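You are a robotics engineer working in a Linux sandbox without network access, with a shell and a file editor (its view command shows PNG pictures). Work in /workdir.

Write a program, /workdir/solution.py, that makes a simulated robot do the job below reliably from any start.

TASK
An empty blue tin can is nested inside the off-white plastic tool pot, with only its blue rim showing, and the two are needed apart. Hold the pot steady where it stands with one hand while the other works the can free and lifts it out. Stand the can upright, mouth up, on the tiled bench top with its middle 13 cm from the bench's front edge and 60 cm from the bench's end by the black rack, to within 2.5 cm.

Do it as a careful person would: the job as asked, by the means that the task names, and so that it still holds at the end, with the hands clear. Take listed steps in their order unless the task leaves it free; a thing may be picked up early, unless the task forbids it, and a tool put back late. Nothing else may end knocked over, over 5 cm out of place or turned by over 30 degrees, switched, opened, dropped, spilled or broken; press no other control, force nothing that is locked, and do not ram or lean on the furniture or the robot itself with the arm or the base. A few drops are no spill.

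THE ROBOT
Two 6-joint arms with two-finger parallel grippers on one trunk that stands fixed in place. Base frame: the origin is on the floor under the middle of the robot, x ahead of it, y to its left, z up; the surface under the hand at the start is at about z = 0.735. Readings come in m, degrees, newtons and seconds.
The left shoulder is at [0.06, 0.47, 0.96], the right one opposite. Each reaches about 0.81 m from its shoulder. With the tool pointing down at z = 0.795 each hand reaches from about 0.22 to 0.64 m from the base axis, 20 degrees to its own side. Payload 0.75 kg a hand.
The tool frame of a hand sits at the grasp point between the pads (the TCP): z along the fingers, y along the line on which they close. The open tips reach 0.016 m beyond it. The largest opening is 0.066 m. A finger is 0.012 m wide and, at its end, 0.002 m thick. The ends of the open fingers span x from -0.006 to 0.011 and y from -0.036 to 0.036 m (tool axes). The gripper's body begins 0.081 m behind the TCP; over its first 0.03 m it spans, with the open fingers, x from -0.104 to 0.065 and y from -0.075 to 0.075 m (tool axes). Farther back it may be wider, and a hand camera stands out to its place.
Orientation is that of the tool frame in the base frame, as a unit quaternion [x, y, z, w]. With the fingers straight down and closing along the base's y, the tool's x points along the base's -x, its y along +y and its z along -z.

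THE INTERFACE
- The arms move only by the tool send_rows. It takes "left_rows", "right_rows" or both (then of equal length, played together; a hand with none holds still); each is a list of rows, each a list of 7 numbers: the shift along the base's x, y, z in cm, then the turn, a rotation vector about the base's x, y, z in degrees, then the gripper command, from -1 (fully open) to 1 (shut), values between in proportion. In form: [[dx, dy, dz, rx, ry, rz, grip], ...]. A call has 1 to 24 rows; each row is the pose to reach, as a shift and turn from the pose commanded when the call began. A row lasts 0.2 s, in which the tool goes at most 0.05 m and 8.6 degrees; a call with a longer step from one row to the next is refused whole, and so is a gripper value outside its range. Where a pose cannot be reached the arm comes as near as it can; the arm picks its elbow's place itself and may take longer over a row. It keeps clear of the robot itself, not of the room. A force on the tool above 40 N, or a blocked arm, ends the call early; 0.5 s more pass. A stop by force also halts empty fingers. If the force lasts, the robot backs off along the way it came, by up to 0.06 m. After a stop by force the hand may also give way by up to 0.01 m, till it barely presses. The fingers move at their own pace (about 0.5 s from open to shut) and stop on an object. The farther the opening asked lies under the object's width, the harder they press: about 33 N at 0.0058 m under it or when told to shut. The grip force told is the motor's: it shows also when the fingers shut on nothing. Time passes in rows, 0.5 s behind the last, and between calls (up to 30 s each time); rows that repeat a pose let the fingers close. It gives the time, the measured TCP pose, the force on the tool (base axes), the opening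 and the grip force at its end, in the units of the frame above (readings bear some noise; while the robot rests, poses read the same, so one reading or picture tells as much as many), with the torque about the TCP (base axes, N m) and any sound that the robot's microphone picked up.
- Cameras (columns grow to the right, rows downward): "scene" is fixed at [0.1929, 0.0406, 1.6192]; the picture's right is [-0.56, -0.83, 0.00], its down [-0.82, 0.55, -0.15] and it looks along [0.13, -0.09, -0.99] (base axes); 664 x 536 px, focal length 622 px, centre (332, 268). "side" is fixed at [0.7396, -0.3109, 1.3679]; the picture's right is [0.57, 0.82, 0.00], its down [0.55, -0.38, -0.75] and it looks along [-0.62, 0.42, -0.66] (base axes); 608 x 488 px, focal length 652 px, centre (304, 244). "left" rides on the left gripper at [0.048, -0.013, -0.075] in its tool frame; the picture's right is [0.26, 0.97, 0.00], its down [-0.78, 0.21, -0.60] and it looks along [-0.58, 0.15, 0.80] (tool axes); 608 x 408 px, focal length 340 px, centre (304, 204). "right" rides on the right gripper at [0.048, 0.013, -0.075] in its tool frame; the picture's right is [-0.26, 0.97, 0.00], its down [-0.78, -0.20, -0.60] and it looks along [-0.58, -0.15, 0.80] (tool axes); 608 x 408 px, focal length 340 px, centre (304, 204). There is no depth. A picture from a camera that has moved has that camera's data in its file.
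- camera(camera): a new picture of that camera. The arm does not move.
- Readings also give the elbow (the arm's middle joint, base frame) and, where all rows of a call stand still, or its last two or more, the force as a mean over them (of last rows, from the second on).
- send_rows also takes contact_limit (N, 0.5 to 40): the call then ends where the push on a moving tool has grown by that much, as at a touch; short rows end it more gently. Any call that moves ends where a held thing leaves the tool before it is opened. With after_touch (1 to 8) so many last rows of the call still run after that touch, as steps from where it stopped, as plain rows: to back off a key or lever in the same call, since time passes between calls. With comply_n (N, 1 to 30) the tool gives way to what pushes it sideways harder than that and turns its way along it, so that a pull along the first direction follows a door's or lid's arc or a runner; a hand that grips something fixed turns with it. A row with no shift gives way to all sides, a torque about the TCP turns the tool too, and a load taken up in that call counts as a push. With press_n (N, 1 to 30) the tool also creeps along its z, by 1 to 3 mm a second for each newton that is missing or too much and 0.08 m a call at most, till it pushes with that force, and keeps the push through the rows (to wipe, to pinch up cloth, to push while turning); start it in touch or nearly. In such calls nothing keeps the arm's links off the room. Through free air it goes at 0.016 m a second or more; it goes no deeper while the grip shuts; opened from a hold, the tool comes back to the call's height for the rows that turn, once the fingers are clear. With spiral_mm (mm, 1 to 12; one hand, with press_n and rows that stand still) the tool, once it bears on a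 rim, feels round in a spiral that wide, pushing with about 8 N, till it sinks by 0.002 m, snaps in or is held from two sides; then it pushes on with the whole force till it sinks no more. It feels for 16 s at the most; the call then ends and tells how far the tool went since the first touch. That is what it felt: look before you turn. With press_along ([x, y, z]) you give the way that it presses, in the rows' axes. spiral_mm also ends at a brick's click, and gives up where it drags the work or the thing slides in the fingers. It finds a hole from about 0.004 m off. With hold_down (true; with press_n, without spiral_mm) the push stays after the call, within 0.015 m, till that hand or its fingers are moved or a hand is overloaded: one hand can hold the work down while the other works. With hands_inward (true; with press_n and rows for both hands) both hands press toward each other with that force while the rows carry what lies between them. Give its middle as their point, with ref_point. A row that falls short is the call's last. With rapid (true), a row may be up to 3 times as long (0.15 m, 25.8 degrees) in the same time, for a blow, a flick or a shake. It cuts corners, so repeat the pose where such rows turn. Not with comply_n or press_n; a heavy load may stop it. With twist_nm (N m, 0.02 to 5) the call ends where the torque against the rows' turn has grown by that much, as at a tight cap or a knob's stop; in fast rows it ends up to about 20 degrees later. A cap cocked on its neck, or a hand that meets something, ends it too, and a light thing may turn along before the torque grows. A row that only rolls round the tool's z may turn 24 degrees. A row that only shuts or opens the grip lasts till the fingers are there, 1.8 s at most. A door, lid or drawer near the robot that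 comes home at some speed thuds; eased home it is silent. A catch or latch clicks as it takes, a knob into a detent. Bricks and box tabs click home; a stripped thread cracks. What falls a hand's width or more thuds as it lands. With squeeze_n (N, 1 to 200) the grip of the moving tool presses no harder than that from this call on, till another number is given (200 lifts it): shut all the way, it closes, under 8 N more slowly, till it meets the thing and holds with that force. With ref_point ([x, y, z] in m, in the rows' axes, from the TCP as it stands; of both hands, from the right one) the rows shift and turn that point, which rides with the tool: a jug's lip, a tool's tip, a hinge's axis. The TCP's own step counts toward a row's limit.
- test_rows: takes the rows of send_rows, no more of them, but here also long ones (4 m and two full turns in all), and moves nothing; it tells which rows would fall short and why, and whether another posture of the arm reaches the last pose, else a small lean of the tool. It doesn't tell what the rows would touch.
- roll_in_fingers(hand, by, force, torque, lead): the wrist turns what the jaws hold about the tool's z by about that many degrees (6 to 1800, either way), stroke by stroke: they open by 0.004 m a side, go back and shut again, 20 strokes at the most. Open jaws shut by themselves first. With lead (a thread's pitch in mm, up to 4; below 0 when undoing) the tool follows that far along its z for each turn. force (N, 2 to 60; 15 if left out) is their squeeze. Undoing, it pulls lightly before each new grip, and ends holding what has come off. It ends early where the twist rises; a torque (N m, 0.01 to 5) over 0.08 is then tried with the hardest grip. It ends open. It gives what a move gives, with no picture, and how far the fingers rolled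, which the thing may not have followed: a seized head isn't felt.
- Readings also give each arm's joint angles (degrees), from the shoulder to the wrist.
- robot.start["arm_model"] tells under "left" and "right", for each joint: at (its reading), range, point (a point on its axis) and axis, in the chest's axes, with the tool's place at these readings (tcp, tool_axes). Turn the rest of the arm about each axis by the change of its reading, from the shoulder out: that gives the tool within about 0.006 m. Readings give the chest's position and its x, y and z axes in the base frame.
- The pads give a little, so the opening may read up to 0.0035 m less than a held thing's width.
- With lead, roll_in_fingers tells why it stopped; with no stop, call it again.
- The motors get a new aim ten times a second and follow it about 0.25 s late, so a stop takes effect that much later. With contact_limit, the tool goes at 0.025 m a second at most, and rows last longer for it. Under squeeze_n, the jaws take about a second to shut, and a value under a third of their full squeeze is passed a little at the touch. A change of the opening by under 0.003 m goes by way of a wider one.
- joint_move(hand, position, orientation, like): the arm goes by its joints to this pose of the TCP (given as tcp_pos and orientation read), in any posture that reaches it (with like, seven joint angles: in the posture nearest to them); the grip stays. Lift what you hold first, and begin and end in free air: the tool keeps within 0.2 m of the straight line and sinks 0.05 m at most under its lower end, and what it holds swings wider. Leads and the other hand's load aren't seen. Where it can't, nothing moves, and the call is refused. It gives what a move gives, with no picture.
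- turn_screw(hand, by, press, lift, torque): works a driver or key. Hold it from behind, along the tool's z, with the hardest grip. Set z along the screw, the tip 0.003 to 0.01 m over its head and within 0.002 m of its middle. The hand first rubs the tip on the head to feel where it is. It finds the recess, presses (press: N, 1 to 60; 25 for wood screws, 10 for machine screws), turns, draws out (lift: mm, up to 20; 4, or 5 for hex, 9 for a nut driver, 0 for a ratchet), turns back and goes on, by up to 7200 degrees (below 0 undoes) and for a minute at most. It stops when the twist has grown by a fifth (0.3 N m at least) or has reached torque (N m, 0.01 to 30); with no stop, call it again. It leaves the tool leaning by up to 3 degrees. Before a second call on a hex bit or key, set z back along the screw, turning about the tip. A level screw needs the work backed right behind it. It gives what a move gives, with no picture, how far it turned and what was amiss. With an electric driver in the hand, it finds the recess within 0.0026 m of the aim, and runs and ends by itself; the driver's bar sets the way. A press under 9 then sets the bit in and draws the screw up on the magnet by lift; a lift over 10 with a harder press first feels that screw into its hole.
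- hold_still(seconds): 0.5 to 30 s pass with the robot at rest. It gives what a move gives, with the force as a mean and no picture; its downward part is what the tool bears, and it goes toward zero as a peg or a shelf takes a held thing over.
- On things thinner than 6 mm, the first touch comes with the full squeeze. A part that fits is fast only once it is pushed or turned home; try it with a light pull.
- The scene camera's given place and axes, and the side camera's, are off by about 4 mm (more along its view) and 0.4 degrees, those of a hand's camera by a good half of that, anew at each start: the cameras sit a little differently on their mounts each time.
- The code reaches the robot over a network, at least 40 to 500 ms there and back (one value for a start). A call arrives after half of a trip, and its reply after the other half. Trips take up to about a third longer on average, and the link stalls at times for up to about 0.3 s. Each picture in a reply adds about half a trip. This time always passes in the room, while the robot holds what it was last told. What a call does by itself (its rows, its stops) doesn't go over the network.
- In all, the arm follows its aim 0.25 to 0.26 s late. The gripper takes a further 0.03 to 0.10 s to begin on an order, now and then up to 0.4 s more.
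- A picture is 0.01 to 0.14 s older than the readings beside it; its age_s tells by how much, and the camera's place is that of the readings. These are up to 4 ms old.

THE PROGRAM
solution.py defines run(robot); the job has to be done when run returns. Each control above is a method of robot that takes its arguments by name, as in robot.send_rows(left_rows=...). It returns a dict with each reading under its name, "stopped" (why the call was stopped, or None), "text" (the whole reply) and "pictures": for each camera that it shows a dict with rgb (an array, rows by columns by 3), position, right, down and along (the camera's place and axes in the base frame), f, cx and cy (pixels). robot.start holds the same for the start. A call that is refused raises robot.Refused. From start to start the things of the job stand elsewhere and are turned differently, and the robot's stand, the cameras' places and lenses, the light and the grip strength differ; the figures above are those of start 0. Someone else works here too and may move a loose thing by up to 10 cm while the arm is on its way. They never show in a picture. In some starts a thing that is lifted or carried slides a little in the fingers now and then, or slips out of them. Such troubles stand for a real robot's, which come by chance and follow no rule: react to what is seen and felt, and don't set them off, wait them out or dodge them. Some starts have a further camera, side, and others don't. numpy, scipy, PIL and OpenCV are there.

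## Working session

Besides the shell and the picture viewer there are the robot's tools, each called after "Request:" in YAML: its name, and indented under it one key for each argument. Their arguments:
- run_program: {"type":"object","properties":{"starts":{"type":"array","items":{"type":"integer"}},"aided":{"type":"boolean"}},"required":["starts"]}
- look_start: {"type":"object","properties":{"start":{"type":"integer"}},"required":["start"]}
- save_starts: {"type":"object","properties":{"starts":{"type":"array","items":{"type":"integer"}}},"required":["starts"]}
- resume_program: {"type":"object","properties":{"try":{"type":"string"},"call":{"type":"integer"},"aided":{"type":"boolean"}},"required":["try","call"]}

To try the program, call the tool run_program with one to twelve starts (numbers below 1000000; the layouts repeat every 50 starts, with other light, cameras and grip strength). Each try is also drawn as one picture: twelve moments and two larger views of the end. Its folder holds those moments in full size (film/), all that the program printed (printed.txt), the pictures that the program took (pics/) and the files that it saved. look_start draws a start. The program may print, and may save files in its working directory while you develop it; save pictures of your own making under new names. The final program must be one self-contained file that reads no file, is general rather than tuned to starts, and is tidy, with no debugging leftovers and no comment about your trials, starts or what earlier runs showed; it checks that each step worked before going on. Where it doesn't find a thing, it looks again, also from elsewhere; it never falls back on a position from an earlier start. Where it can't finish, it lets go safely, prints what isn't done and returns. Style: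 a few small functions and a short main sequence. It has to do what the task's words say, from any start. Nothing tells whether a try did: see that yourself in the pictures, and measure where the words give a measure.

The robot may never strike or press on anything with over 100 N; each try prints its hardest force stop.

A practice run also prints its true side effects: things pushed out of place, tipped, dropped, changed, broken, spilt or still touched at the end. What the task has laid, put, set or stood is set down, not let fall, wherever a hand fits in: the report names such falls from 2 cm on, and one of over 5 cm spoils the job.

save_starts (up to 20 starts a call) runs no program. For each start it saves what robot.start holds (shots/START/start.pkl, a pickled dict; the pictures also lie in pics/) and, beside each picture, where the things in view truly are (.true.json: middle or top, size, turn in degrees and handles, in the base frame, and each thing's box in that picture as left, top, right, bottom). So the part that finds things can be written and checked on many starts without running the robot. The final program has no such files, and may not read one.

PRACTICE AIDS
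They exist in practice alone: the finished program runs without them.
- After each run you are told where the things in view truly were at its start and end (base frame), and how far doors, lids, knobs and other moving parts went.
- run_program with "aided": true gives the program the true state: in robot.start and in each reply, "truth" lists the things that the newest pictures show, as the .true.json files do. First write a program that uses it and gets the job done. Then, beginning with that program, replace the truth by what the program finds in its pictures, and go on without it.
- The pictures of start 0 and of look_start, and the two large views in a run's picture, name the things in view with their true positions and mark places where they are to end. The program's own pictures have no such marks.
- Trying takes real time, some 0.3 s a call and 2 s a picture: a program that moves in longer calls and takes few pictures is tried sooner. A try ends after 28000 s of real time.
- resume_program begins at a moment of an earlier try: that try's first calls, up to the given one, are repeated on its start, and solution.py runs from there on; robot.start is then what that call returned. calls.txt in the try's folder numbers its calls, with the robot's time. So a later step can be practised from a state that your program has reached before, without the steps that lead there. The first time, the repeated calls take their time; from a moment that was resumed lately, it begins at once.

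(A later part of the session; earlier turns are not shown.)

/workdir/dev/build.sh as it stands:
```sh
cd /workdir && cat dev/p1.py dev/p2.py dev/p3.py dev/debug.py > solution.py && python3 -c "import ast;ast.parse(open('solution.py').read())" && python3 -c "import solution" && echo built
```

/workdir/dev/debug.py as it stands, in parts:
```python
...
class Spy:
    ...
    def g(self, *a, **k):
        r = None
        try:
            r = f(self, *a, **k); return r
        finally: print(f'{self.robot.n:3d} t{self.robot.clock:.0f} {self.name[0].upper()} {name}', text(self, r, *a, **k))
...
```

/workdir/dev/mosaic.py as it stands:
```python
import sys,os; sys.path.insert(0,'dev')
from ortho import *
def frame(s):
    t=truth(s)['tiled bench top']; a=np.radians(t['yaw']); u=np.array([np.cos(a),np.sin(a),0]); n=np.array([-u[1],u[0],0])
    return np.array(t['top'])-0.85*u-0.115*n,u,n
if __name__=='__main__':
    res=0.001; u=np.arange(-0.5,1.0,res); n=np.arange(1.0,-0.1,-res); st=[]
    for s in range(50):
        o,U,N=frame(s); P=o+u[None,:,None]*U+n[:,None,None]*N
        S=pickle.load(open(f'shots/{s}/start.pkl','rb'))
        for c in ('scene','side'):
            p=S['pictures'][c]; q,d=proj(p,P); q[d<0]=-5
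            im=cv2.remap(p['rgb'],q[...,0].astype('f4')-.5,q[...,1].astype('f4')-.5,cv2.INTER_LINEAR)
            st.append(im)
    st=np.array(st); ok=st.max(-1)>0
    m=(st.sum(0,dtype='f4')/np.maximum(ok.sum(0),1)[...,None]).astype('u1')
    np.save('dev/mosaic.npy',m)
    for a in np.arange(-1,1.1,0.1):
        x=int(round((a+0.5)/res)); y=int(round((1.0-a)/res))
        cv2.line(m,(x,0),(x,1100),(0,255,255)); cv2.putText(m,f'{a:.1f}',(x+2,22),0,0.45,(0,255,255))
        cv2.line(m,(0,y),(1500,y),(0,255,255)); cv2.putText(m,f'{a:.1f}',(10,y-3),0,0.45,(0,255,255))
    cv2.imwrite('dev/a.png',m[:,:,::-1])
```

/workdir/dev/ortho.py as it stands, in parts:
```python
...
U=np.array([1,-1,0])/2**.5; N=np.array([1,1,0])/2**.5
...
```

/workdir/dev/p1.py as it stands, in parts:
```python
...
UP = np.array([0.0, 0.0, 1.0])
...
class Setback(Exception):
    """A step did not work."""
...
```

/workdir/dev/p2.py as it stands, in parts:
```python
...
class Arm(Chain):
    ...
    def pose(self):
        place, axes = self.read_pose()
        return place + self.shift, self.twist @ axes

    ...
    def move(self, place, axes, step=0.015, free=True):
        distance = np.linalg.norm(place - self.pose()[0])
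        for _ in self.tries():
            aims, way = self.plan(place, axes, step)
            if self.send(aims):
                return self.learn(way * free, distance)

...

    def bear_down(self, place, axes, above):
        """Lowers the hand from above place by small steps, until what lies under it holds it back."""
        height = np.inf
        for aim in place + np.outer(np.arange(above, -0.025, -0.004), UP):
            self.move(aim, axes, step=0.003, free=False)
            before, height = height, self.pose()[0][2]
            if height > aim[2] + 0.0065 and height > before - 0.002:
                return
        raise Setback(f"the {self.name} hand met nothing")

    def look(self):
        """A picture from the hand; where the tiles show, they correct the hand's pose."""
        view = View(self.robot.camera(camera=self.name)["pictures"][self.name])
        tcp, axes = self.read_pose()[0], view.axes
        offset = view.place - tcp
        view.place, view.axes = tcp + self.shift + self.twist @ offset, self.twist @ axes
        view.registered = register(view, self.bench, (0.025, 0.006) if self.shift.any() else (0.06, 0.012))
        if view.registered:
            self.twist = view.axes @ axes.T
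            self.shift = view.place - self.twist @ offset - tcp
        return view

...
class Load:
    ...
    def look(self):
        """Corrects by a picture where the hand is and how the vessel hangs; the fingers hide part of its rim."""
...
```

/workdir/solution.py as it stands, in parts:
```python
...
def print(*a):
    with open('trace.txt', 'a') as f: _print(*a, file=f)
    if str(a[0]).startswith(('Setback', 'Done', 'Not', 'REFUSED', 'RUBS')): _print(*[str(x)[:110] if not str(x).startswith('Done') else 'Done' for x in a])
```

```bash
cd /workdir; cat > dev/final.sh <<'E'
cd /workdir && cat dev/p1.py dev/p2.py dev/p3.py | grep -v '#DBG' > solution.py && python3 -c "import solution" && echo final built
E
sh dev/final.sh; wc -l solution.py; awk 'length>120' solution.py; grep -n "print\|open(\|truth\|pickle" solution.py; python3 -m pyflakes solution.py 2>&1 | head; python3 - <<'E'
import ast,re
src=open('/workdir/solution.py').read(); t=ast.parse(src)
names=[n.name for n in ast.walk(t) if isinstance(n,(ast.FunctionDef,ast.ClassDef))]+[x.id for n in t.body if isinstance(n,ast.Assign) for g in n.targets for x in ast.walk(g) if isinstance(x,ast.Name)]
print('unused:',[n for n in names if len(re.findall(r'\b'+n+r'\b',src))<2])
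print('longest:',sorted(((n.end_lineno-n.lineno+1,n.name) for n in ast.walk(t) if isinstance(n,ast.FunctionDef)),reverse=True)[:6])
E
md5sum solution.py
```

```text
final built
784 solution.py
772:        print(f"Setback: {trouble}")
784:    print(f"Not done: {job.undone}." if job.undone else "Done: the can stands at its place, apart from the pot.")
python3.13: No module named pyflakes
unused: ['run']
longest: [(31, 'register'), (19, 'jump'), (19, 'advance'), (18, 'plan'), (18, 'locate'), (15, 'work_free')]
8c374d48dd7a1f1029ec3bcd143d6c76  solution.py
```

Request:
run_program:
  starts: [500,511,522,533,544,555,566,577,588,599,610,621]

```text
start 500: the program ran to its end; ended at 143 s after 69 calls; force stops 0; side effects: none; picture: runs/039_start500/film.png
truly, at the start (base frame, m): white tool pot middle [0.438, -0.099, 0.798], turned -45.0 degrees; blue tool can middle [0.442, -0.102, 0.794], turned -45.0 degrees; tiled bench top top [0.813, -0.389, 0.735], turned -45.0 degrees; green carrier bag middle [0.58, 0.209, 0.762]; brown scrap board middle [0.58, 0.241, 0.746], turned -70.0 degrees; key scrap board middle [0.65, 0.163, 0.746], turned -35.0 degrees; yellow scrap board middle [0.651, 0.195, 0.758], turned -13.0 degrees
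truly, at the end (base frame, m): white tool pot middle [0.44, -0.101, 0.798], turned -45.0 degrees; blue tool can middle [0.356, 0.071, 0.79], turned -33.0 degrees; white woven sack middle [0.62, 0.6, 0.846], turned -45.0 degrees
Done: the can stands at its place, apart from the pot.

start 511: the program ran to its end; ended at 190 s after 101 calls; force stops 0; side effects: none; picture: runs/039_start511/film.png
truly, at the start (base frame, m): white tool pot middle [0.537, -0.198, 0.798], turned -45.0 degrees; blue tool can middle [0.541, -0.202, 0.794], turned -45.0 degrees; tiled bench top top [0.778, -0.424, 0.735], turned -45.0 degrees; green carrier bag middle [0.545, 0.173, 0.762]; brown scrap board middle [0.545, 0.205, 0.746], turned -70.0 degrees; yellow scrap board middle [0.615, 0.16, 0.758], turned -13.0 degrees; key scrap board middle [0.615, 0.127, 0.746], turned -35.0 degrees
truly, at the end (base frame, m): white tool pot middle [0.537, -0.198, 0.798], turned -44.0 degrees; blue tool can middle [0.323, 0.036, 0.79], turned -22.0 degrees; tiled bench top top [0.778, -0.424, 0.735], turned -45.0 degrees; white woven sack middle [0.585, 0.564, 0.846], turned -45.0 degrees
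truly, parts that move: long nose pliers handle turns from 0 (shut) to 32 (open) degrees: 0 at the start, 0 to 0 on the way, 0 at the end; red clip jaw turns from 0 (shut) to 28 (open) degrees: -0 at the start, -0 to -0 on the way, -0 at the end
Done: the can stands at its place, apart from the pot.

start 522: the program ran to its end; ended at 134 s after 67 calls; force stops 0; side effects: none; picture: runs/039_start522/film.png
truly, at the start (base frame, m): white tool pot middle [0.451, -0.112, 0.798], turned -45.0 degrees; blue tool can middle [0.455, -0.115, 0.794], turned -45.0 degrees; tiled bench top top [0.813, -0.46, 0.735], turned -45.0 degrees; green carrier bag middle [0.581, 0.138, 0.762]; brown scrap board middle [0.58, 0.17, 0.746], turned -70.0 degrees; yellow scrap board middle [0.651, 0.124, 0.758], turned -13.0 degrees; key scrap board middle [0.651, 0.092, 0.746], turned -35.0 degrees; stored circuit board middle [0.709, 0.295, 0.755], turned -48.0 degrees; stored circuit board middle [0.748, 0.324, 0.818], turned -42.0 degrees
truly, at the end (base frame, m): white tool pot middle [0.453, -0.113, 0.798], turned -46.0 degrees; blue tool can middle [0.362, 0.002, 0.79], turned -40.0 degrees
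Done: the can stands at its place, apart from the pot.

start 533: the program ran to its end; ended at 136 s after 68 calls; force stops 0; side effects: none; picture: runs/039_start533/film.png
truly, at the start (base frame, m): white tool pot middle [0.526, 0.059, 0.798], turned -45.0 degrees; blue tool can middle [0.53, 0.056, 0.794], turned -45.0 degrees; tiled bench top top [0.813, -0.318, 0.735], turned -45.0 degrees; green carrier bag middle [0.581, 0.279, 0.762]; brown scrap board middle [0.58, 0.311, 0.746], turned -70.0 degrees; yellow scrap board middle [0.651, 0.266, 0.758], turned -13.0 degrees; key scrap board middle [0.651, 0.233, 0.746], turned -35.0 degrees; cooker less key middle [0.728, 0.432, 0.895], slid to -0.0 (shut 0.0, open 0.001); cooker more key middle [0.745, 0.415, 0.895], slid to -0.0 (shut 0.0, open 0.001); cooker timer key middle [0.747, 0.437, 0.895], slid to -0.0 (shut 0.0, open 0.001); cooker rice key middle [0.762, 0.398, 0.895], slid to -0.0 (shut 0.0, open 0.001)
truly, at the end (base frame, m): white tool pot middle [0.528, 0.059, 0.798], turned -46.0 degrees; blue tool can middle [0.363, 0.144, 0.79], turned -38.0 degrees; brown scrap board middle [0.58, 0.311, 0.746], turned -70.0 degrees; green carrier bag middle [0.581, 0.279, 0.762]
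truly, parts that move: cooker less key slides from 0 (shut) to 1 (open) mm: -0 at the start, -0 to -0 on the way, -0 at the end; cooker more key slides from 0 (shut) to 1 (open) mm: -0 at the start, -0 to -0 on the way, -0 at the end; cooker timer key slides from 0 (shut) to 1 (open) mm: -0 at the start, -0 to -0 on the way, -0 at the end; cooker rice key slides from 0 (shut) to 1 (open) mm: -0 at the start, -0 to -0 on the way, -0 at the end; long nose pliers handle turns from 0 (shut) to 32 (open) degrees: 0 at the start, 0 to 0 on the way, 0 at the end; cooker power key slides from 0 (shut) to 2 (open) mm: -0 at the start, -0 to -0 on the way, -0 at the end
Done: the can stands at its place, apart from the pot.

start 544: the program ran to its end; ended at 221 s after 123 calls; force stops 0; side effects: none; picture: runs/039_start544/film.png
truly, at the start (base frame, m): white tool pot middle [0.649, -0.168, 0.798], turned -45.0 degrees; blue tool can middle [0.653, -0.172, 0.794], turned -45.0 degrees; tiled bench top top [0.849, -0.354, 0.735], turned -45.0 degrees; green carrier bag middle [0.616, 0.244, 0.762]; brown scrap board middle [0.615, 0.276, 0.746], turned -70.0 degrees
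truly, at the end (base frame, m): white tool pot middle [0.65, -0.163, 0.798], turned -40.0 degrees; blue tool can middle [0.391, 0.1, 0.79], turned -33.0 degrees; white woven sack middle [0.656, 0.635, 0.846], turned -45.0 degrees
truly, parts that move: long nose pliers handle turns from 0 (shut) to 32 (open) degrees: 0 at the start, 0 to 0 on the way, 0 at the end
Done: the can stands at its place, apart from the pot.

start 555: the program ran to its end; ended at 127 s after 75 calls; force stops 0; side effects: none; picture: runs/039_start555/film.png
truly, at the start (base frame, m): white tool pot middle [0.474, -0.064, 0.798], turned -45.0 degrees; blue tool can middle [0.477, -0.067, 0.794], turned -45.0 degrees; tiled bench top top [0.778, -0.424, 0.735], turned -45.0 degrees; green carrier bag middle [0.545, 0.173, 0.762]; brown scrap board middle [0.545, 0.205, 0.746], turned -70.0 degrees; yellow scrap board middle [0.615, 0.16, 0.758], turned -13.0 degrees; key scrap board middle [0.615, 0.127, 0.746], turned -35.0 degrees; cooker rice key middle [0.727, 0.292, 0.895], slid to -0.0 (shut 0.0, open 0.001)
truly, at the end (base frame, m): white tool pot middle [0.476, -0.066, 0.798], turned -43.0 degrees; blue tool can middle [0.326, 0.039, 0.79], turned -36.0 degrees
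truly, parts that move: cooker rice key slides from 0 (shut) to 1 (open) mm: -0 at the start, -0 to -0 on the way, -0 at the end; cooker milk key slides from 0 (shut) to 1 (open) mm: -0 at the start, -0 to -0 on the way, -0 at the end; cooker lock key slides from 0 (shut) to 1 (open) mm: -0 at the start, -0 to -0 on the way, -0 at the end; cooker boil key slides from 0 (shut) to 1 (open) mm: -0 at the start, -0 to -0 on the way, -0 at the end; long nose pliers handle turns from 0 (shut) to 32 (open) degrees: 0 at the start, 0 to 0 on the way, 0 at the end; cooker power key slides from 0 (shut) to 2 (open) mm: -0 at the start, -0 to -0 on the way, -0 at the end; cooker warm key slides from 0 (shut) to 1 (open) mm: -0 at the start, -0 to -0 on the way, -0 at the end
Done: the can stands at its place, apart from the pot.

start 566: the program ran to its end; ended at 145 s after 74 calls; force stops 0; side effects: none; picture: runs/039_start566/film.png
truly, at the start (base frame, m): white tool pot middle [0.533, -0.194, 0.798], turned -45.0 degrees; blue tool can middle [0.537, -0.197, 0.794], turned -45.0 degrees; tiled bench top top [0.778, -0.424, 0.735], turned -45.0 degrees; green carrier bag middle [0.545, 0.173, 0.762]; brown scrap board middle [0.545, 0.205, 0.746], turned -70.0 degrees; key scrap board middle [0.615, 0.127, 0.746], turned -35.0 degrees; yellow scrap board middle [0.615, 0.16, 0.758], turned -13.0 degrees
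truly, at the end (base frame, m): white tool pot middle [0.533, -0.194, 0.798], turned -45.0 degrees; blue tool can middle [0.322, 0.038, 0.79], turned -26.0 degrees
truly, parts that move: cooker milk key slides from 0 (shut) to 1 (open) mm: -0 at the start, -0 to -0 on the way, -0 at the end
Done: the can stands at its place, apart from the pot.

start 577: the program ran to its end; ended at 235 s after 129 calls; force stops 0; side effects: none; picture: runs/039_start577/film.png
truly, at the start (base frame, m): white tool pot middle [0.604, -0.194, 0.798], turned -45.0 degrees; blue tool can middle [0.607, -0.197, 0.794], turned -45.0 degrees; tiled bench top top [0.849, -0.424, 0.735], turned -45.0 degrees; green carrier bag middle [0.616, 0.173, 0.762]; brown scrap board middle [0.615, 0.205, 0.746], turned -70.0 degrees; key scrap board middle [0.686, 0.127, 0.746], turned -35.0 degrees; yellow scrap board middle [0.686, 0.16, 0.758], turned -13.0 degrees
truly, at the end (base frame, m): white tool pot middle [0.609, -0.193, 0.798], turned -48.0 degrees; blue tool can middle [0.397, 0.038, 0.79], turned -31.0 degrees; white woven sack middle [0.656, 0.564, 0.846], turned -45.0 degrees
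Done: the can stands at its place, apart from the pot.

start 588: the program ran to its end; ended at 139 s after 67 calls; force stops 0; side effects: none; picture: runs/039_start588/film.png
truly, at the start (base frame, m): white tool pot middle [0.483, -0.002, 0.798], turned -45.0 degrees; blue tool can middle [0.486, -0.006, 0.794], turned -45.0 degrees; tiled bench top top [0.884, -0.389, 0.735], turned -45.0 degrees; green carrier bag middle [0.651, 0.209, 0.762]; brown scrap board middle [0.651, 0.24, 0.746], turned -70.0 degrees
truly, at the end (base frame, m): white tool pot middle [0.482, -0.005, 0.798], turned -47.0 degrees; blue tool can middle [0.422, 0.075, 0.79], turned -47.0 degrees
Done: the can stands at its place, apart from the pot.

start 599: the program ran to its end; ended at 147 s after 73 calls; force stops 0; side effects: none; picture: runs/039_start599/film.png
truly, at the start (base frame, m): white tool pot middle [0.533, -0.123, 0.798], turned -45.0 degrees; blue tool can middle [0.537, -0.126, 0.794], turned -45.0 degrees; tiled bench top top [0.849, -0.424, 0.735], turned -45.0 degrees; green carrier bag middle [0.616, 0.173, 0.762]; brown scrap board middle [0.615, 0.205, 0.746], turned -70.0 degrees; yellow scrap board middle [0.686, 0.16, 0.758], turned -13.0 degrees; key scrap board middle [0.686, 0.128, 0.746], turned -35.0 degrees
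truly, at the end (base frame, m): white tool pot middle [0.533, -0.123, 0.798], turned -45.0 degrees; blue tool can middle [0.392, 0.035, 0.79], turned -33.0 degrees; white woven sack middle [0.656, 0.565, 0.846], turned -45.0 degrees
Done: the can stands at its place, apart from the pot.

start 610: the program ran to its end; ended at 402 s after 191 calls; force stops 0; side effects: none; picture: runs/039_start610/film.png
truly, at the start (base frame, m): white tool pot middle [0.621, -0.211, 0.798], turned -45.0 degrees; blue tool can middle [0.624, -0.214, 0.794], turned -45.0 degrees; tiled bench top top [0.849, -0.424, 0.735], turned -45.0 degrees; green carrier bag middle [0.616, 0.173, 0.762]; brown scrap board middle [0.615, 0.205, 0.746], turned -70.0 degrees; yellow scrap board middle [0.686, 0.16, 0.758], turned -13.0 degrees; key scrap board middle [0.686, 0.127, 0.746], turned -35.0 degrees
truly, at the end (base frame, m): white tool pot middle [0.626, -0.209, 0.798], turned -44.0 degrees; blue tool can middle [0.394, 0.034, 0.79], turned -33.0 degrees; white woven sack middle [0.656, 0.564, 0.846], turned -45.0 degrees
truly, parts that move: long nose pliers handle turns from 0 (shut) to 32 (open) degrees: 0 at the start, 0 to 0 on the way, 0 at the end
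Setback: the fingers do not come to lie well on the pot's rim
Done: the can stands at its place, apart from the pot.

start 621: the program ran to its end; ended at 141 s after 74 calls; force stops 0; side effects: none; picture: runs/039_start621/film.png
truly, at the start (base frame, m): white tool pot middle [0.511, -0.1, 0.798], turned -45.0 degrees; blue tool can middle [0.514, -0.104, 0.794], turned -45.0 degrees; tiled bench top top [0.813, -0.389, 0.735], turned -45.0 degrees; green carrier bag middle [0.581, 0.209, 0.762]; brown scrap board middle [0.58, 0.24, 0.746], turned -70.0 degrees; yellow scrap board middle [0.651, 0.195, 0.758], turned -13.0 degrees; key scrap board middle [0.651, 0.163, 0.746], turned -35.0 degrees
truly, at the end (base frame, m): white tool pot middle [0.512, -0.102, 0.798], turned -45.0 degrees; blue tool can middle [0.355, 0.068, 0.79], turned -33.0 degrees; white woven sack middle [0.621, 0.6, 0.846], turned -45.0 degrees
truly, parts that move: long nose pliers handle turns from 0 (shut) to 32 (open) degrees: 0 at the start, 0 to 0 on the way, 0 at the end
Done: the can stands at its place, apart from the pot.
```

```bash
cd /workdir; ls runs/039_start610 runs/039_start610/pics | head -90; cat runs/039_start610/printed.txt; cat > dev/meas.py <<'E'
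"""python3 dev/meas.py start:x,y ... -> distance from the front edge and from the end, and the miss"""
import sys; sys.path.insert(0,'dev')
import numpy as np
from mosaic import frame
for a in sys.argv[1:]:
    s,p=a.split(':'); s=int(s); p=np.array(p.split(','),float); o,U,N=frame(s%50); g=o+0.2*U+0.115*N
    e=(p-g[:2])@np.array([U[:2],N[:2]]).T
    print(s,'goal',g[:2].round(3),'from end %.1f cm, from front %.1f cm, miss %.1f mm'%(60+100*e[0],13+100*e[1],1000*np.hypot(*e)))
E
python3 dev/meas.py 500:0.356,0.071 511:0.323,0.036 522:0.362,0.002 533:0.363,0.144 544:0.391,0.1 555:0.326,0.039 566:0.322,0.038 577:0.397,0.038 588:0.422,0.075 599:0.392,0.035 610:0.394,0.034 621:0.355,0.068
```

```text
runs/039_start610:
calls.txt
film
film.png
pics
printed.txt
solution.py

runs/039_start610/pics:
000_left.json
000_left.png
000_right.json
000_right.png
000_scene.json
000_scene.png
000_side.json
000_side.png
003_scene.json
003_scene.png
005_left.json
005_left.png
008_left.json
008_left.png
010_left.json
010_left.png
013_left.json
013_left.png
016_left.json
016_left.png
018_left.json
018_left.png
021_scene.json
021_scene.png
022_scene.json
022_scene.png
024_right.json
024_right.png
027_right.json
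027_right.png
028_right.json
028_right.png
038_right.json
038_right.png
056_scene.json
056_scene.png
057_scene.json
057_scene.png
059_left.json
059_left.png
063_left.json
063_left.png
066_left.json
066_left.png
073_left.json
073_left.png
082_left.json
082_left.png
089_left.json
089_left.png
097_left.json
097_left.png
104_scene.json
104_scene.png
105_scene.json
105_scene.png
107_right.json
107_right.png
109_right.json
109_right.png
110_right.json
110_right.png
118_right.json
118_right.png
133_scene.json
133_scene.png
134_scene.json
134_scene.png
136_left.json
136_left.png
138_left.json
138_left.png
141_left.json
141_left.png
150_left.json
150_left.png
158_left.json
158_left.png
160_right.json
160_right.png
162_right.json
Setback: the fingers do not come to lie well on the pot's rim
Done: the can stands at its place, apart from the pot.
500 goal [0.353 0.071] from end 60.2 cm, from front 13.2 cm, miss 2.6 mm
511 goal [0.318 0.036] from end 60.3 cm, from front 13.4 cm, miss 4.6 mm
522 goal [ 0.353 -0.   ] from end 60.4 cm, from front 13.8 cm, miss 8.9 mm
533 goal [0.353 0.142] from end 60.5 cm, from front 13.8 cm, miss 9.9 mm
544 goal [0.389 0.106] from end 60.5 cm, from front 12.7 cm, miss 5.8 mm
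555 goal [0.318 0.036] from end 60.3 cm, from front 13.8 cm, miss 8.3 mm
566 goal [0.318 0.036] from end 60.1 cm, from front 13.4 cm, miss 4.3 mm
577 goal [0.389 0.036] from end 60.4 cm, from front 13.7 cm, miss 8.0 mm
588 goal [0.424 0.071] from end 59.5 cm, from front 13.1 cm, miss 5.0 mm
599 goal [0.389 0.036] from end 60.2 cm, from front 13.1 cm, miss 2.7 mm
610 goal [0.389 0.036] from end 60.4 cm, from front 13.2 cm, miss 4.9 mm
621 goal [0.353 0.071] from end 60.3 cm, from front 12.9 cm, miss 3.1 mm
```

View /workdir/runs/039_start610/film.png

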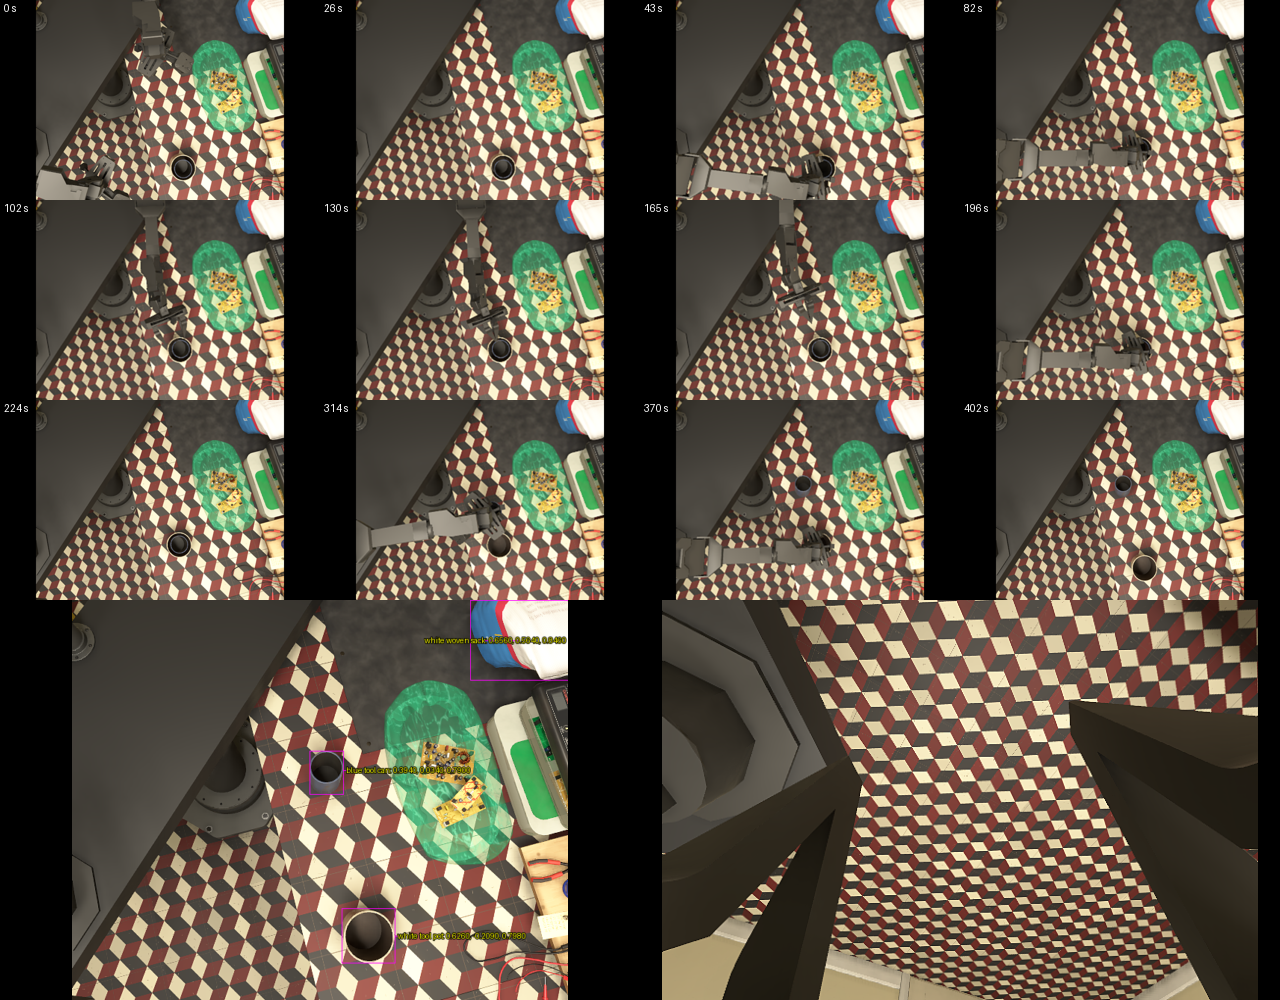

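```bash
cd /workdir; python3 - <<'E'
from PIL import Image
import json
n=['073','082','089','097','150','158']
W=Image.new('RGB',(608*3,408*2))
for i,k in enumerate(n):
    W.paste(Image.open(f'runs/039_start610/pics/{k}_left.png').convert('RGB'),(608*(i%3),408*(i//3)))
W.save('dev/tmp.png')
E
sed -n '66,100p' runs/039_start610/calls.txt | cut -c1-160; cat runs/039_start610/pics/073_left.json
```

```text
66 136.0 s send_rows
67 137.7 s send_rows
68 139.2 s send_rows
69 141.4 s send_rows
70 143.7 s send_rows
71 144.0 s camera
72 148.0 s send_rows
73 149.9 s send_rows
74 151.6 s send_rows
75 154.1 s send_rows
76 155.9 s send_rows
77 156.3 s camera
78 160.2 s send_rows
79 162.1 s send_rows
80 164.8 s send_rows
81 166.4 s send_rows
82 170.1 s joint_move
83 170.4 s camera
84 171.4 s camera
85 174.0 s joint_move
86 174.4 s camera
87 178.6 s send_rows
88 178.9 s camera
89 180.7 s camera
90 183.8 s send_rows
91 186.1 s send_rows
92 187.6 s send_rows
93 190.1 s send_rows
94 196.0 s send_rows
95 196.3 s camera
96 200.0 s send_rows
97 201.7 s send_rows
98 204.2 s send_rows
99 206.3 s send_rows
100 208.4 s send_rows
{"position": [0.5086, -0.0876, 0.9445], "right": [-0.5153, -0.8172, 0.2581], "down": [-0.8045, 0.3575, -0.4744], "along": [0.2953, -0.4522, -0.8416], "f": 339.9, "cx": 304.0, "cy": 204.0, "age_s": 0.118}
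```

View /workdir/dev/tmp.png

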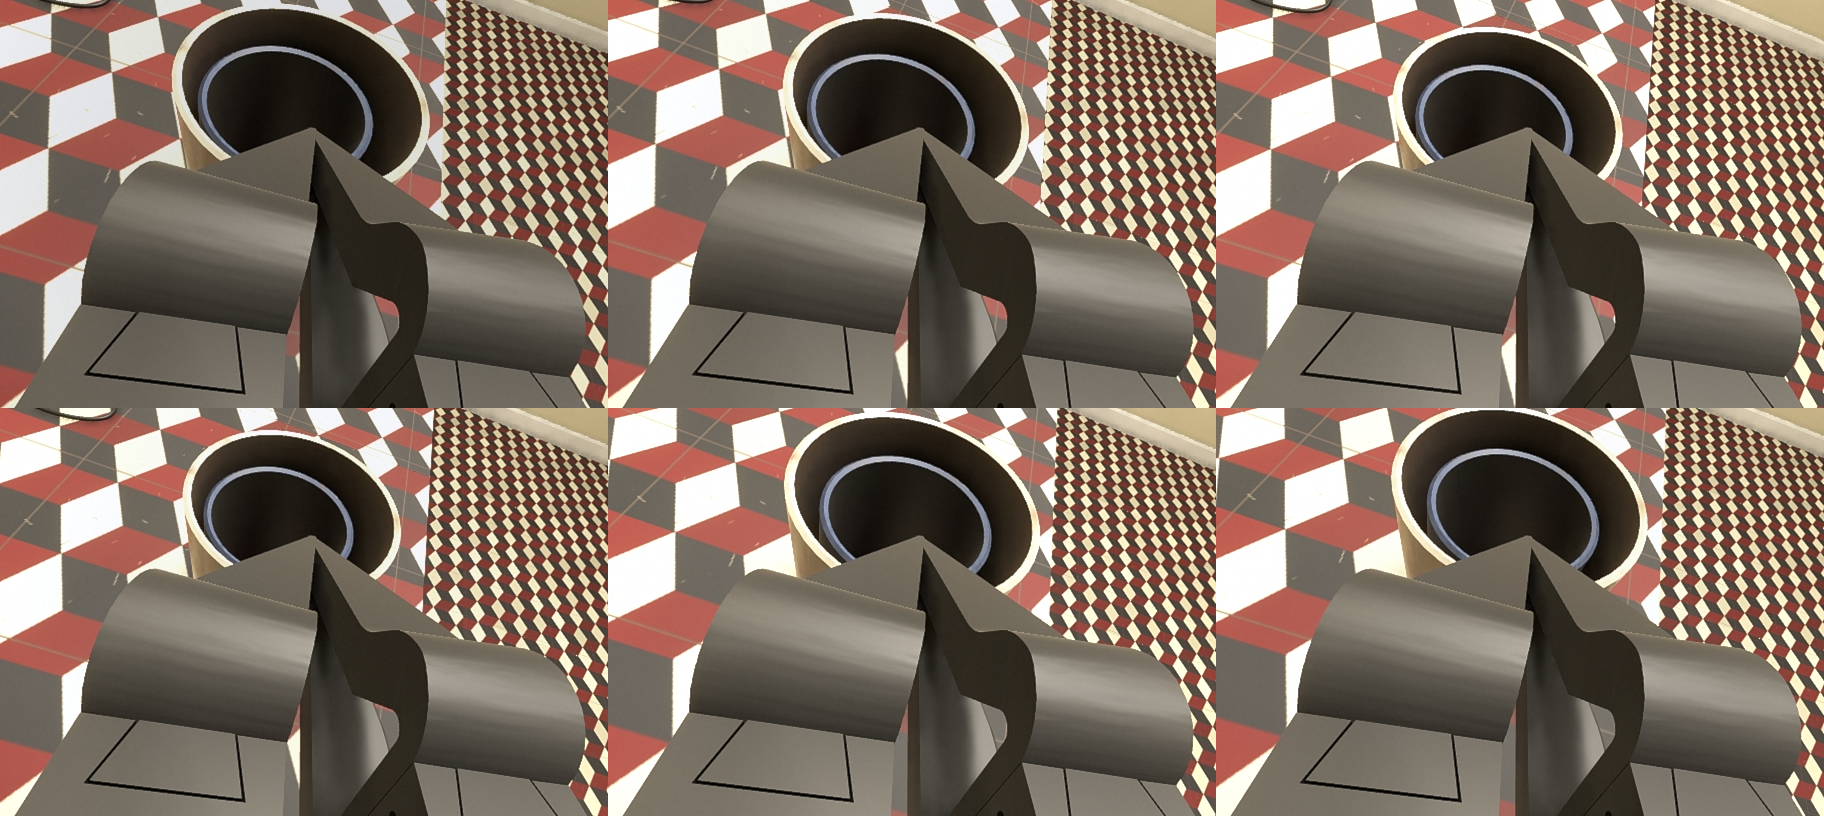

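```bash
cd /workdir; cp solution.py dev/final_039.py; for k in 066 073 082 089 097 150 158; do python3 -c "
import json;j=json.load(open('runs/039_start610/pics/${k}_left.json'));print('$k',j['position'],j['along'])"; done; sh dev/build.sh
```

```text
066 [0.5091, -0.0861, 0.9691] [0.2817, -0.455, -0.8448]
073 [0.5086, -0.0876, 0.9445] [0.2953, -0.4522, -0.8416]
082 [0.5102, -0.0863, 0.9519] [0.2799, -0.4618, -0.8416]
089 [0.5054, -0.0844, 0.9601] [0.284, -0.4603, -0.8411]
097 [0.4982, -0.0792, 0.9629] [0.279, -0.4582, -0.8439]
150 [0.4978, -0.071, 0.9427] [0.2823, -0.4557, -0.8442]
158 [0.4961, -0.0712, 0.9429] [0.2771, -0.4446, -0.8518]
built
```

Request:
run_program:
  starts: [610]
  aided: true

```text
start 610: the program ran to its end; ended at 257 s after 119 calls; force stops 0; side effects: none; picture: runs/040_start610/film.png
truly, at the start (base frame, m): white tool pot middle [0.621, -0.211, 0.798], turned -45.0 degrees; blue tool can middle [0.624, -0.214, 0.794], turned -45.0 degrees; tiled bench top top [0.849, -0.424, 0.735], turned -45.0 degrees; green carrier bag middle [0.616, 0.173, 0.762]; brown scrap board middle [0.615, 0.205, 0.746], turned -70.0 degrees; yellow scrap board middle [0.686, 0.16, 0.758], turned -13.0 degrees; key scrap board middle [0.686, 0.127, 0.746], turned -35.0 degrees
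truly, at the end (base frame, m): white tool pot middle [0.628, -0.208, 0.798], turned -41.0 degrees; blue tool can middle [0.396, 0.036, 0.79], turned -27.0 degrees; white woven sack middle [0.656, 0.564, 0.846], turned -45.0 degrees
truly, parts that move: long nose pliers handle turns from 0 (shut) to 32 (open) degrees: 0 at the start, 0 to 0 on the way, 0 at the end
Done
```

```bash
cd /workdir; grep -n "L jump" runs/040_start610/trace.txt | cut -c1-150; awk '/L jump.*lean 65/{f=1} f{print} /R jump/{if(f)exit}' runs/040_start610/trace.txt | cut -c1-215; sed -n '50,82p' runs/039_start610/calls.txt | tr '\n' ';'
```

```text
1:  1 t2 L jump [0.3401 0.4699 1.09  ] err [ 0.9 -1.7  2.8] q [  0.4 -14.7   0.   99.5   0.   94.9  89.8] lean 0
3:  4 t7 L jump [0.3645 0.1237 1.16  ] err [-3.3  6.7  7.8] q [ 44.2   7.8   0.   62.3   9.7  88.7 154.9] lean 23
15: 16 t32 L jump [0.3401 0.4699 1.09  ] err [ 0.7 -2.3  2.7] q [  0.4 -14.7   0.   99.5   0.1  95.   90.3] lean 0
54: 45 t94 L jump [ 0.4973 -0.1163  0.9804] err [0.3 3.7 8.7] q [  58.5   47.4    0.    51.6  -51.2   26.4 -121.7] lean 65
106: 76 t165 L jump [0.3401 0.4699 1.09  ] err [ 2.  -0.4  2.9] q [  0.1 -14.7   0.   99.5   0.1  94.6  89.5] lean 0
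 45 t94 L jump [ 0.4973 -0.1163  0.9804] err [0.3 3.7 8.7] q [  58.5   47.4    0.    51.6  -51.2   26.4 -121.7] lean 65
 46 t94 L look True q 0.98 28298 twist [ 2.1 -1.2  1. ] shift [-16.7  -6.1  -1.9]
     mouth 0.0435 [ 0.561  -0.1657  0.8583] score 0.99
 46 t94 L find pot [ 0.561  -0.1657  0.8583] score 0.99 moved [-1.9 -0.6 -1.7]
 47 t99 L move [ 0.5195 -0.1348  0.9137] err [-2.1  1.2 -8.9] [0.3 0.5 0.2] F [-13.   22.4   5.8] gap 0.066 | pot [0.578, -0.159, 0.798] y-45.0 t0; can [0.581, -0.156, 0.794] y-44.0 t0;
 48 t101 L move [ 0.5195 -0.1348  0.9137] err [-0.  -1.5  0.8] [ 0.   0.4 -0.1] F [-12.8  24.    5.6] gap 0.066 | pot [0.578, -0.159, 0.798] y-45.0 t0; can [0.581, -0.156, 0.794] y-44.0 t0;
 49 t101 L look True q 1.00 25552 twist [ 2.9 -0.6  0.7] shift [-18.3  -7.3  -1.8]
     mouth 0.0435 [ 0.5605 -0.1656  0.8608] score 0.89
 49 t101 L find pot [ 0.5605 -0.1656  0.8608] score 0.89 moved [-0.5  0.1  2.5]
 50 t105 L move [ 0.5189 -0.1347  0.8932] err [-1.5  0.9 -8.7] [ 0.9  0.9 -0. ] F [ 0.8 -3.9  2.8] gap 0.066 | pot [0.578, -0.159, 0.798] y-45.0 t0; can [0.581, -0.156, 0.794] y-44.0 t0;
 51 t105 L look True q 0.99 24614 twist [ 2.5 -1.   0.7] shift [-18.4  -6.4  -1.6]
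     mouth 0.0435 [ 0.5603 -0.1649  0.8606] score 0.97
 51 t105 L find pot [ 0.5603 -0.1649  0.8606] score 0.97 moved [-0.2  0.7 -0.3]
 52 t108 L set_gap 0.0 at [ 0.5178 -0.1316  0.8816] F [ 2.6 -5.6  3.4] gap 0.0 | pot [0.578, -0.159, 0.798] y-45.0 t0; can [0.581, -0.156, 0.794] y-44.0 t0;
 53 t110 L move [ 0.5187 -0.134   0.8789] err [-2.2  0.  -2.3] [ 0.5  0.3 -0.6] F [-11.2  20.1   8.3] gap 0.0 | pot [0.578, -0.159, 0.798] y-45.0 t0; can [0.581, -0.156, 0.794] y-44.0 t0;
 54 t111 L move [ 0.5187 -0.134   0.8789] err [ 1.1 -0.5  0.5] [-0.2 -0.2  0.2] F [-4.4  7.2  5.5] gap 0.0 | pot [0.578, -0.159, 0.798] y-45.0 t0; can [0.581, -0.156, 0.794] y-44.0 t0;
 55 t113 L move [ 0.5187 -0.134   0.8709] err [ 0.1  1.2 -0.1] [0.3 0.  0. ] F [-2.9  5.1  5.5] gap 0.0 | pot [0.578, -0.159, 0.798] y-45.0 t0; can [0.581, -0.156, 0.794] y-44.0 t0;
 56 t115 L move [ 0.5187 -0.134   0.8669] err [1.5 0.1 4.6] [0.1 0.  0. ] F [-8.7 16.6 10.5] gap 0.0 | pot [0.578, -0.16, 0.798] y-45.0 t0; can [0.581, -0.157, 0.794] y-43.0 t0;
 57 t118 L move [ 0.5187 -0.134   0.8629] err [ 0.6 -0.6  8.2] [ 0.1 -0.5 -0.5] F [0.2 4.7 7.7] gap 0.0 | pot [0.578, -0.16, 0.798] y-45.0 t0; can [0.581, -0.156, 0.794] y-43.0 t0;
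 58 t118 L look True q 1.00 18698 twist [ 2.5 -1.1  0.8] shift [-19.2  -8.1  -0.7]
     mouth 0.0435 [ 0.5595 -0.1673  0.861 ] score 0.81
 58 t118 L find pot [ 0.5595 -0.1673  0.861 ] score 0.81 moved [-0.8 -2.4  0.5]
PRESS -1.0
 59 t122 R jump [ 0.5472 -0.1833  0.9696] err [-3.  -3.3  9. ] q [ 27.1  27.3   0.   69.8  10.2  61.8 152.4] lean 23
50 104.0 s camera;51 107.5 s send_rows;52 107.8 s camera;53 110.8 s send_rows;54 112.3 s send_rows;55 114.4 s send_rows;56 116.3 s send_rows;57 118.4 s send_rows;58 118.8 s camera;59 122.8 s send_rows;60 124.3 s send_rows;61 125.7 s send_rows;62 127.2 s send_rows;63 129.6 s send_rows;64 131.9 s send_rows;65 132.2 s camera;66 136.0 s send_rows;67 137.7 s send_rows;68 139.2 s send_rows;69 141.4 s send_rows;70 143.7 s send_rows;71 144.0 s camera;72 148.0 s send_rows;73 149.9 s send_rows;74 151.6 s send_rows;75 154.1 s send_rows;76 155.9 s send_rows;77 156.3 s camera;78 160.2 s send_rows;79 162.1 s send_rows;80 164.8 s send_rows;81 166.4 s send_rows;82 170.1 s joint_move;
```

```bash
cd /workdir; cat > dev/press.py <<'E'
"""Heights and lags of each rim press: python3 dev/press.py NNN..."""
import sys,glob,re
import numpy as np
V=lambda s:np.array(s.split(),float)
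for d in sorted(sum((glob.glob(f'runs/{a}_*') for a in sys.argv[1:]),[])):
    T=open(d+'/trace.txt').read().split('\n')
    for i,l in enumerate(T):
        if not l.startswith('PRESS'): continue
        pot=V(re.search(r'find pot \[(.*?)\]',T[i-1]).group(1))
        sh=[V(re.search(r'shift \[(.*?)\]',x).group(1)) for x in T[:i] if ' look ' in x][-2:]
        mv=[]
        for x in T[i-4::-1]:
            m=re.search(r'move \[(.*?)\] err \[(.*?)\].*F \[(.*?)\]',x)
            if not m: break
            mv.insert(0,(V(m.group(1))[2],V(m.group(2))[2],V(m.group(3))[2]))
        z=np.array([a*1000+e for a,e,f in mv]); rel=z+(sh[1]-sh[0])[2]-pot[2]*1000
        print(d[5:],l[6:].rjust(4),'over rim %.1f'%rel[-1],'| heights',' '.join('%.0f'%v for v in z-z[-1]),'| lags',' '.join('%.0f'%e for a,e,f in mv),'| Fz',' '.join('%.0f'%f for a,e,f in mv[-3:]))
E
python3 dev/press.py 034 036 037 038 040
```

```text
034_start301 -1.5 over rim 10.3 | heights 7 0 0 0 | lags -0 1 5 9 | Fz 7 8 10
034_start303  1.0 over rim 6.0 | heights 12 2 2 0 0 | lags -0 -2 2 4 8 | Fz 8 4 10
034_start313  1.0 over rim 14.1 | heights 4 0 0 | lags 0 4 8 | Fz 7 8 9
034_start318  2.0 over rim 10.3 | heights 8 0 0 0 | lags -0 0 4 8 | Fz 6 8 9
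034_start318  0.0 over rim 10.1 | heights 1 8 0 -0 0 | lags -11 0 0 4 8 | Fz 7 7 11
034_start328  4.0 over rim 6.6 | heights 11 4 0 0 0 | lags 0 1 1 5 9 | Fz 7 10 8
034_start328 -0.5 over rim 6.5 | heights 1 9 1 0 0 | lags -12 1 0 4 8 | Fz 9 8 7
034_start331 -0.5 over rim 8.9 | heights 11 2 0 0 0 | lags 1 0 2 6 10 | Fz 8 7 8
034_start335  1.5 over rim 7.8 | heights 13 5 0 0 0 | lags 1 1 0 4 8 | Fz 6 8 10
034_start338  3.5 over rim 5.2 | heights 12 4 0 0 0 | lags 0 -0 0 4 8 | Fz 6 8 10
034_start338 -1.0 over rim 5.2 | heights 4 7 1 0 0 | lags -7 -1 2 4 8 | Fz 7 8 12
034_start341 -1.5 over rim 10.4 | heights 10 3 0 0 | lags 1 2 4 8 | Fz 5 6 10
034_start355  0.5 over rim 10.3 | heights 8 2 0 0 | lags -0 2 4 8 | Fz 6 8 9
034_start369  3.0 over rim 9.9 | heights 8 2 0 0 | lags -1 2 4 8 | Fz 5 9 10
034_start369 -0.5 over rim 10.1 | heights 5 7 8 0 0 0 | lags -7 -0 -0 1 4 8 | Fz 5 11 12
034_start379  2.5 over rim 11.3 | heights 13 6 2 0 0 | lags 6 -1 2 5 9 | Fz 6 8 9
034_start379 -1.5 over rim 12.1 | heights 2 7 1 -0 0 | lags -10 -0 1 4 9 | Fz 7 5 8
036_start213 -3.0 over rim 16.3 | heights 2 -1 0 | lags 1 6 11 | Fz 6 9 9
036_start213  1.5 over rim 15.1 | heights 10 7 1 0 0 | lags -3 -2 0 3 7 | Fz 5 6 10
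036_start301 -1.0 over rim 10.2 | heights 6 0 0 0 | lags -1 1 5 9 | Fz 6 7 7
036_start303  1.5 over rim 4.9 | heights 11 5 0 0 0 | lags -1 1 0 4 8 | Fz 5 4 7
036_start318  2.0 over rim 10.3 | heights 8 0 0 0 | lags 1 1 4 8 | Fz 6 8 10
036_start328  4.0 over rim 6.7 | heights 9 5 -0 -0 0 | lags -2 3 1 5 9 | Fz 4 9 7
036_start328 -0.5 over rim 6.7 | heights 4 9 2 -0 0 | lags -8 1 1 3 7 | Fz 4 9 10
036_start331 -0.5 over rim 8.7 | heights 8 1 0 0 | lags -1 -0 3 7 | Fz 5 8 10
036_start335  1.5 over rim 7.5 | heights 14 5 2 0 0 | lags 2 1 2 4 8 | Fz 6 7 10
036_start338  3.0 over rim 5.0 | heights 12 3 0 0 0 | lags 0 -1 0 4 8 | Fz 6 10 10
036_start338 -0.0 over rim 4.8 | heights 3 8 1 0 0 | lags -9 -0 1 4 8 | Fz 5 7 11
036_start341 -0.5 over rim 10.4 | heights 10 0 0 0 | lags 1 -0 4 7 | Fz 4 7 8
036_start355 -0.0 over rim 10.6 | heights 6 0 0 0 | lags -2 1 4 8 | Fz 6 6 11
036_start369  3.0 over rim 9.9 | heights 7 1 0 0 | lags -0 1 5 9 | Fz 6 10 12
036_start369 -1.5 over rim 10.0 | heights 2 7 3 0 0 | lags -10 -0 3 5 8 | Fz 6 7 9
036_start379  1.0 over rim 10.9 | heights 6 0 0 0 | lags -1 1 5 9 | Fz 6 6 6
037_start303 -3.0 over rim 8.4 | heights 8 0 -3 0 | lags -1 -1 -0 7 | Fz 3 4 6
037_start303  2.5 over rim 5.2 | heights 4 6 12 7 3 -0 0 | lags -11 -6 1 4 4 5 9 | Fz 7 9 8
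037_start303 -2.0 over rim 5.5 | heights 13 10 2 -0 0 | lags 1 2 2 4 8 | Fz 7 8 9
037_start318  1.5 over rim 10.3 | heights 7 0 0 0 | lags -1 0 4 8 | Fz 7 9 10
037_start338  3.5 over rim 5.1 | heights 11 4 0 0 0 | lags -1 0 0 4 8 | Fz 6 9 11
037_start338 -3.0 over rim 6.1 | heights 4 8 1 0 0 | lags -8 0 1 4 8 | Fz 7 7 10
037_start338  0.0 over rim 5.3 | heights 12 9 0 0 0 | lags -1 1 0 4 8 | Fz 6 8 9
037_start369  3.0 over rim 10.4 | heights 5 6 0 0 0 | lags -2 -1 2 5 9 | Fz 8 9 11
037_start369 -2.0 over rim 10.4 | heights 5 8 0 -0 0 | lags -7 0 1 4 8 | Fz 6 7 11
037_start369 -1.0 over rim 10.4 | heights 13 10 8 1 0 0 | lags 1 2 0 0 4 8 | Fz 7 7 9
037_start456  4.0 over rim 11.3 | heights 8 1 1 0 | lags 0 1 6 8 | Fz 7 7 9
037_start456 -2.0 over rim 11.0 | heights 0 15 9 4 0 0 | lags -12 7 1 4 4 8 | Fz 6 7 10
037_start459  3.0 over rim 9.8 | heights 7 9 7 7 5 1 1 0 | lags -3 -1 -3 -3 2 2 6 10 | Fz 1 4 -1
037_start459  2.5 over rim 9.7 | heights 8 9 12 13 8 8 0 0 | lags -3 1 4 5 0 8 5 8 | Fz -9 4 6
037_start459  2.5 over rim 9.8 | heights 7 6 8 11 10 8 5 3 0 0 | lags -5 -2 0 3 2 8 9 11 12 16 | Fz 4 6 1
037_start460 -0.0 over rim 13.5 | heights 5 8 1 1 1 -0 0 | lags -0 2 -5 -5 3 6 10 | Fz 6 6 10
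037_start477 -1.0 over rim 7.6 | heights 16 8 6 8 5 4 0 0 | lags 4 -4 -5 -3 2 5 5 9 | Fz 6 8 9
037_start482  3.0 over rim 9.1 | heights 11 3 1 0 0 | lags 1 1 3 6 10 | Fz 9 6 9
037_start482 -1.0 over rim 9.5 | heights 1 6 9 8 -0 0 0 | lags -10 -1 1 0 1 5 9 | Fz 10 6 -10
037_start494 -1.0 over rim 11.1 | heights 4 18 10 4 6 1 0 | lags -4 9 1 -4 6 4 8 | Fz -11 -13 1
037_start495  2.0 over rim 7.7 | heights 8 1 -0 -0 0 | lags -2 -1 2 6 10 | Fz 6 5 -4
037_start496  2.0 over rim 8.9 | heights 9 0 0 0 | lags 0 -0 3 7 | Fz 6 9 9
037_start496  0.5 over rim 8.8 | heights 6 8 0 0 0 | lags -6 -0 0 4 8 | Fz 7 10 12
038_start301 -0.5 over rim 9.8 | heights 8 0 0 0 | lags 0 0 4 8 | Fz 6 8 9
038_start328  3.5 over rim 6.9 | heights 12 3 0 0 0 | lags 1 0 1 5 9 | Fz 9 6 13
038_start328 -1.5 over rim 6.5 | heights -0 9 1 -0 0 | lags -12 1 1 4 8 | Fz 6 6 8
038_start331 -2.5 over rim 9.2 | heights 11 3 1 -0 0 | lags 1 1 4 6 10 | Fz 7 5 8
038_start331 -5.5 over rim 13.4 | heights 1 1 1 0 | lags -7 -3 5 8 | Fz -9 5 7
038_start331  2.5 over rim 9.1 | heights 19 11 13 10 6 1 0 | lags 3 -2 1 6 5 4 8 | Fz 6 6 6
038_start335  0.5 over rim 7.9 | heights 13 5 0 0 0 | lags 1 1 0 4 8 | Fz 6 9 9
038_start338  3.0 over rim 5.2 | heights 14 3 0 0 0 | lags 2 -1 0 4 8 | Fz 7 8 11
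038_start338  0.0 over rim 4.7 | heights 4 8 2 0 0 | lags -9 0 2 4 8 | Fz 6 9 9
038_start355  1.0 over rim 10.6 | heights 7 0 0 0 | lags -1 0 4 8 | Fz 5 9 9
038_start369  2.5 over rim 10.1 | heights 5 8 0 -0 0 | lags -2 0 1 5 9 | Fz 7 7 11
038_start369 -2.0 over rim 10.3 | heights 3 8 0 -0 0 | lags -8 0 1 4 9 | Fz 6 8 11
038_start369 -0.5 over rim 10.3 | heights 13 11 8 0 0 0 | lags 0 3 -0 0 4 8 | Fz 7 8 9
038_start379  1.0 over rim 11.2 | heights 6 1 0 0 | lags -2 2 5 9 | Fz 6 7 9
040_start610 -1.0 over rim 11.0 | heights 6 8 -0 0 0 | lags -2 0 -0 5 8 | Fz 6 10 8
```

```bash
cd /workdir; python3 - <<'E'
p='dev/p2.py'; s=open(p).read()
old=s[s.index("    def bear_down("):s.index("    def look(self):\n        \"\"\"A picture from the hand")]
new='''    def bear_down(self, place, axes, above):
        """Lowers the hand from above place by small steps, until what lies under it holds it back."""
        heights = [np.inf, self.pose()[0][2]]
        for aim in place + np.outer(np.arange(above, -0.03, -0.004), UP):
            self.move(aim, axes, step=0.003, free=False)
            heights.append(self.pose()[0][2])
            has_sunk = heights[1] - heights[-1] > 0.004  # until then the joints' friction alone may hold it
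            if np.ptp(heights[-3:]) < 0.0025 and heights[-1] - aim[2] > (0.0065 if has_sunk else 0.016):
                return
        raise Setback(f"the {self.name} hand met nothing")

'''
s=s.replace(old,new); open(p,'w').write(s)
E
sh dev/build.sh; awk 'length>120' dev/p2.py
```

```text
built
```

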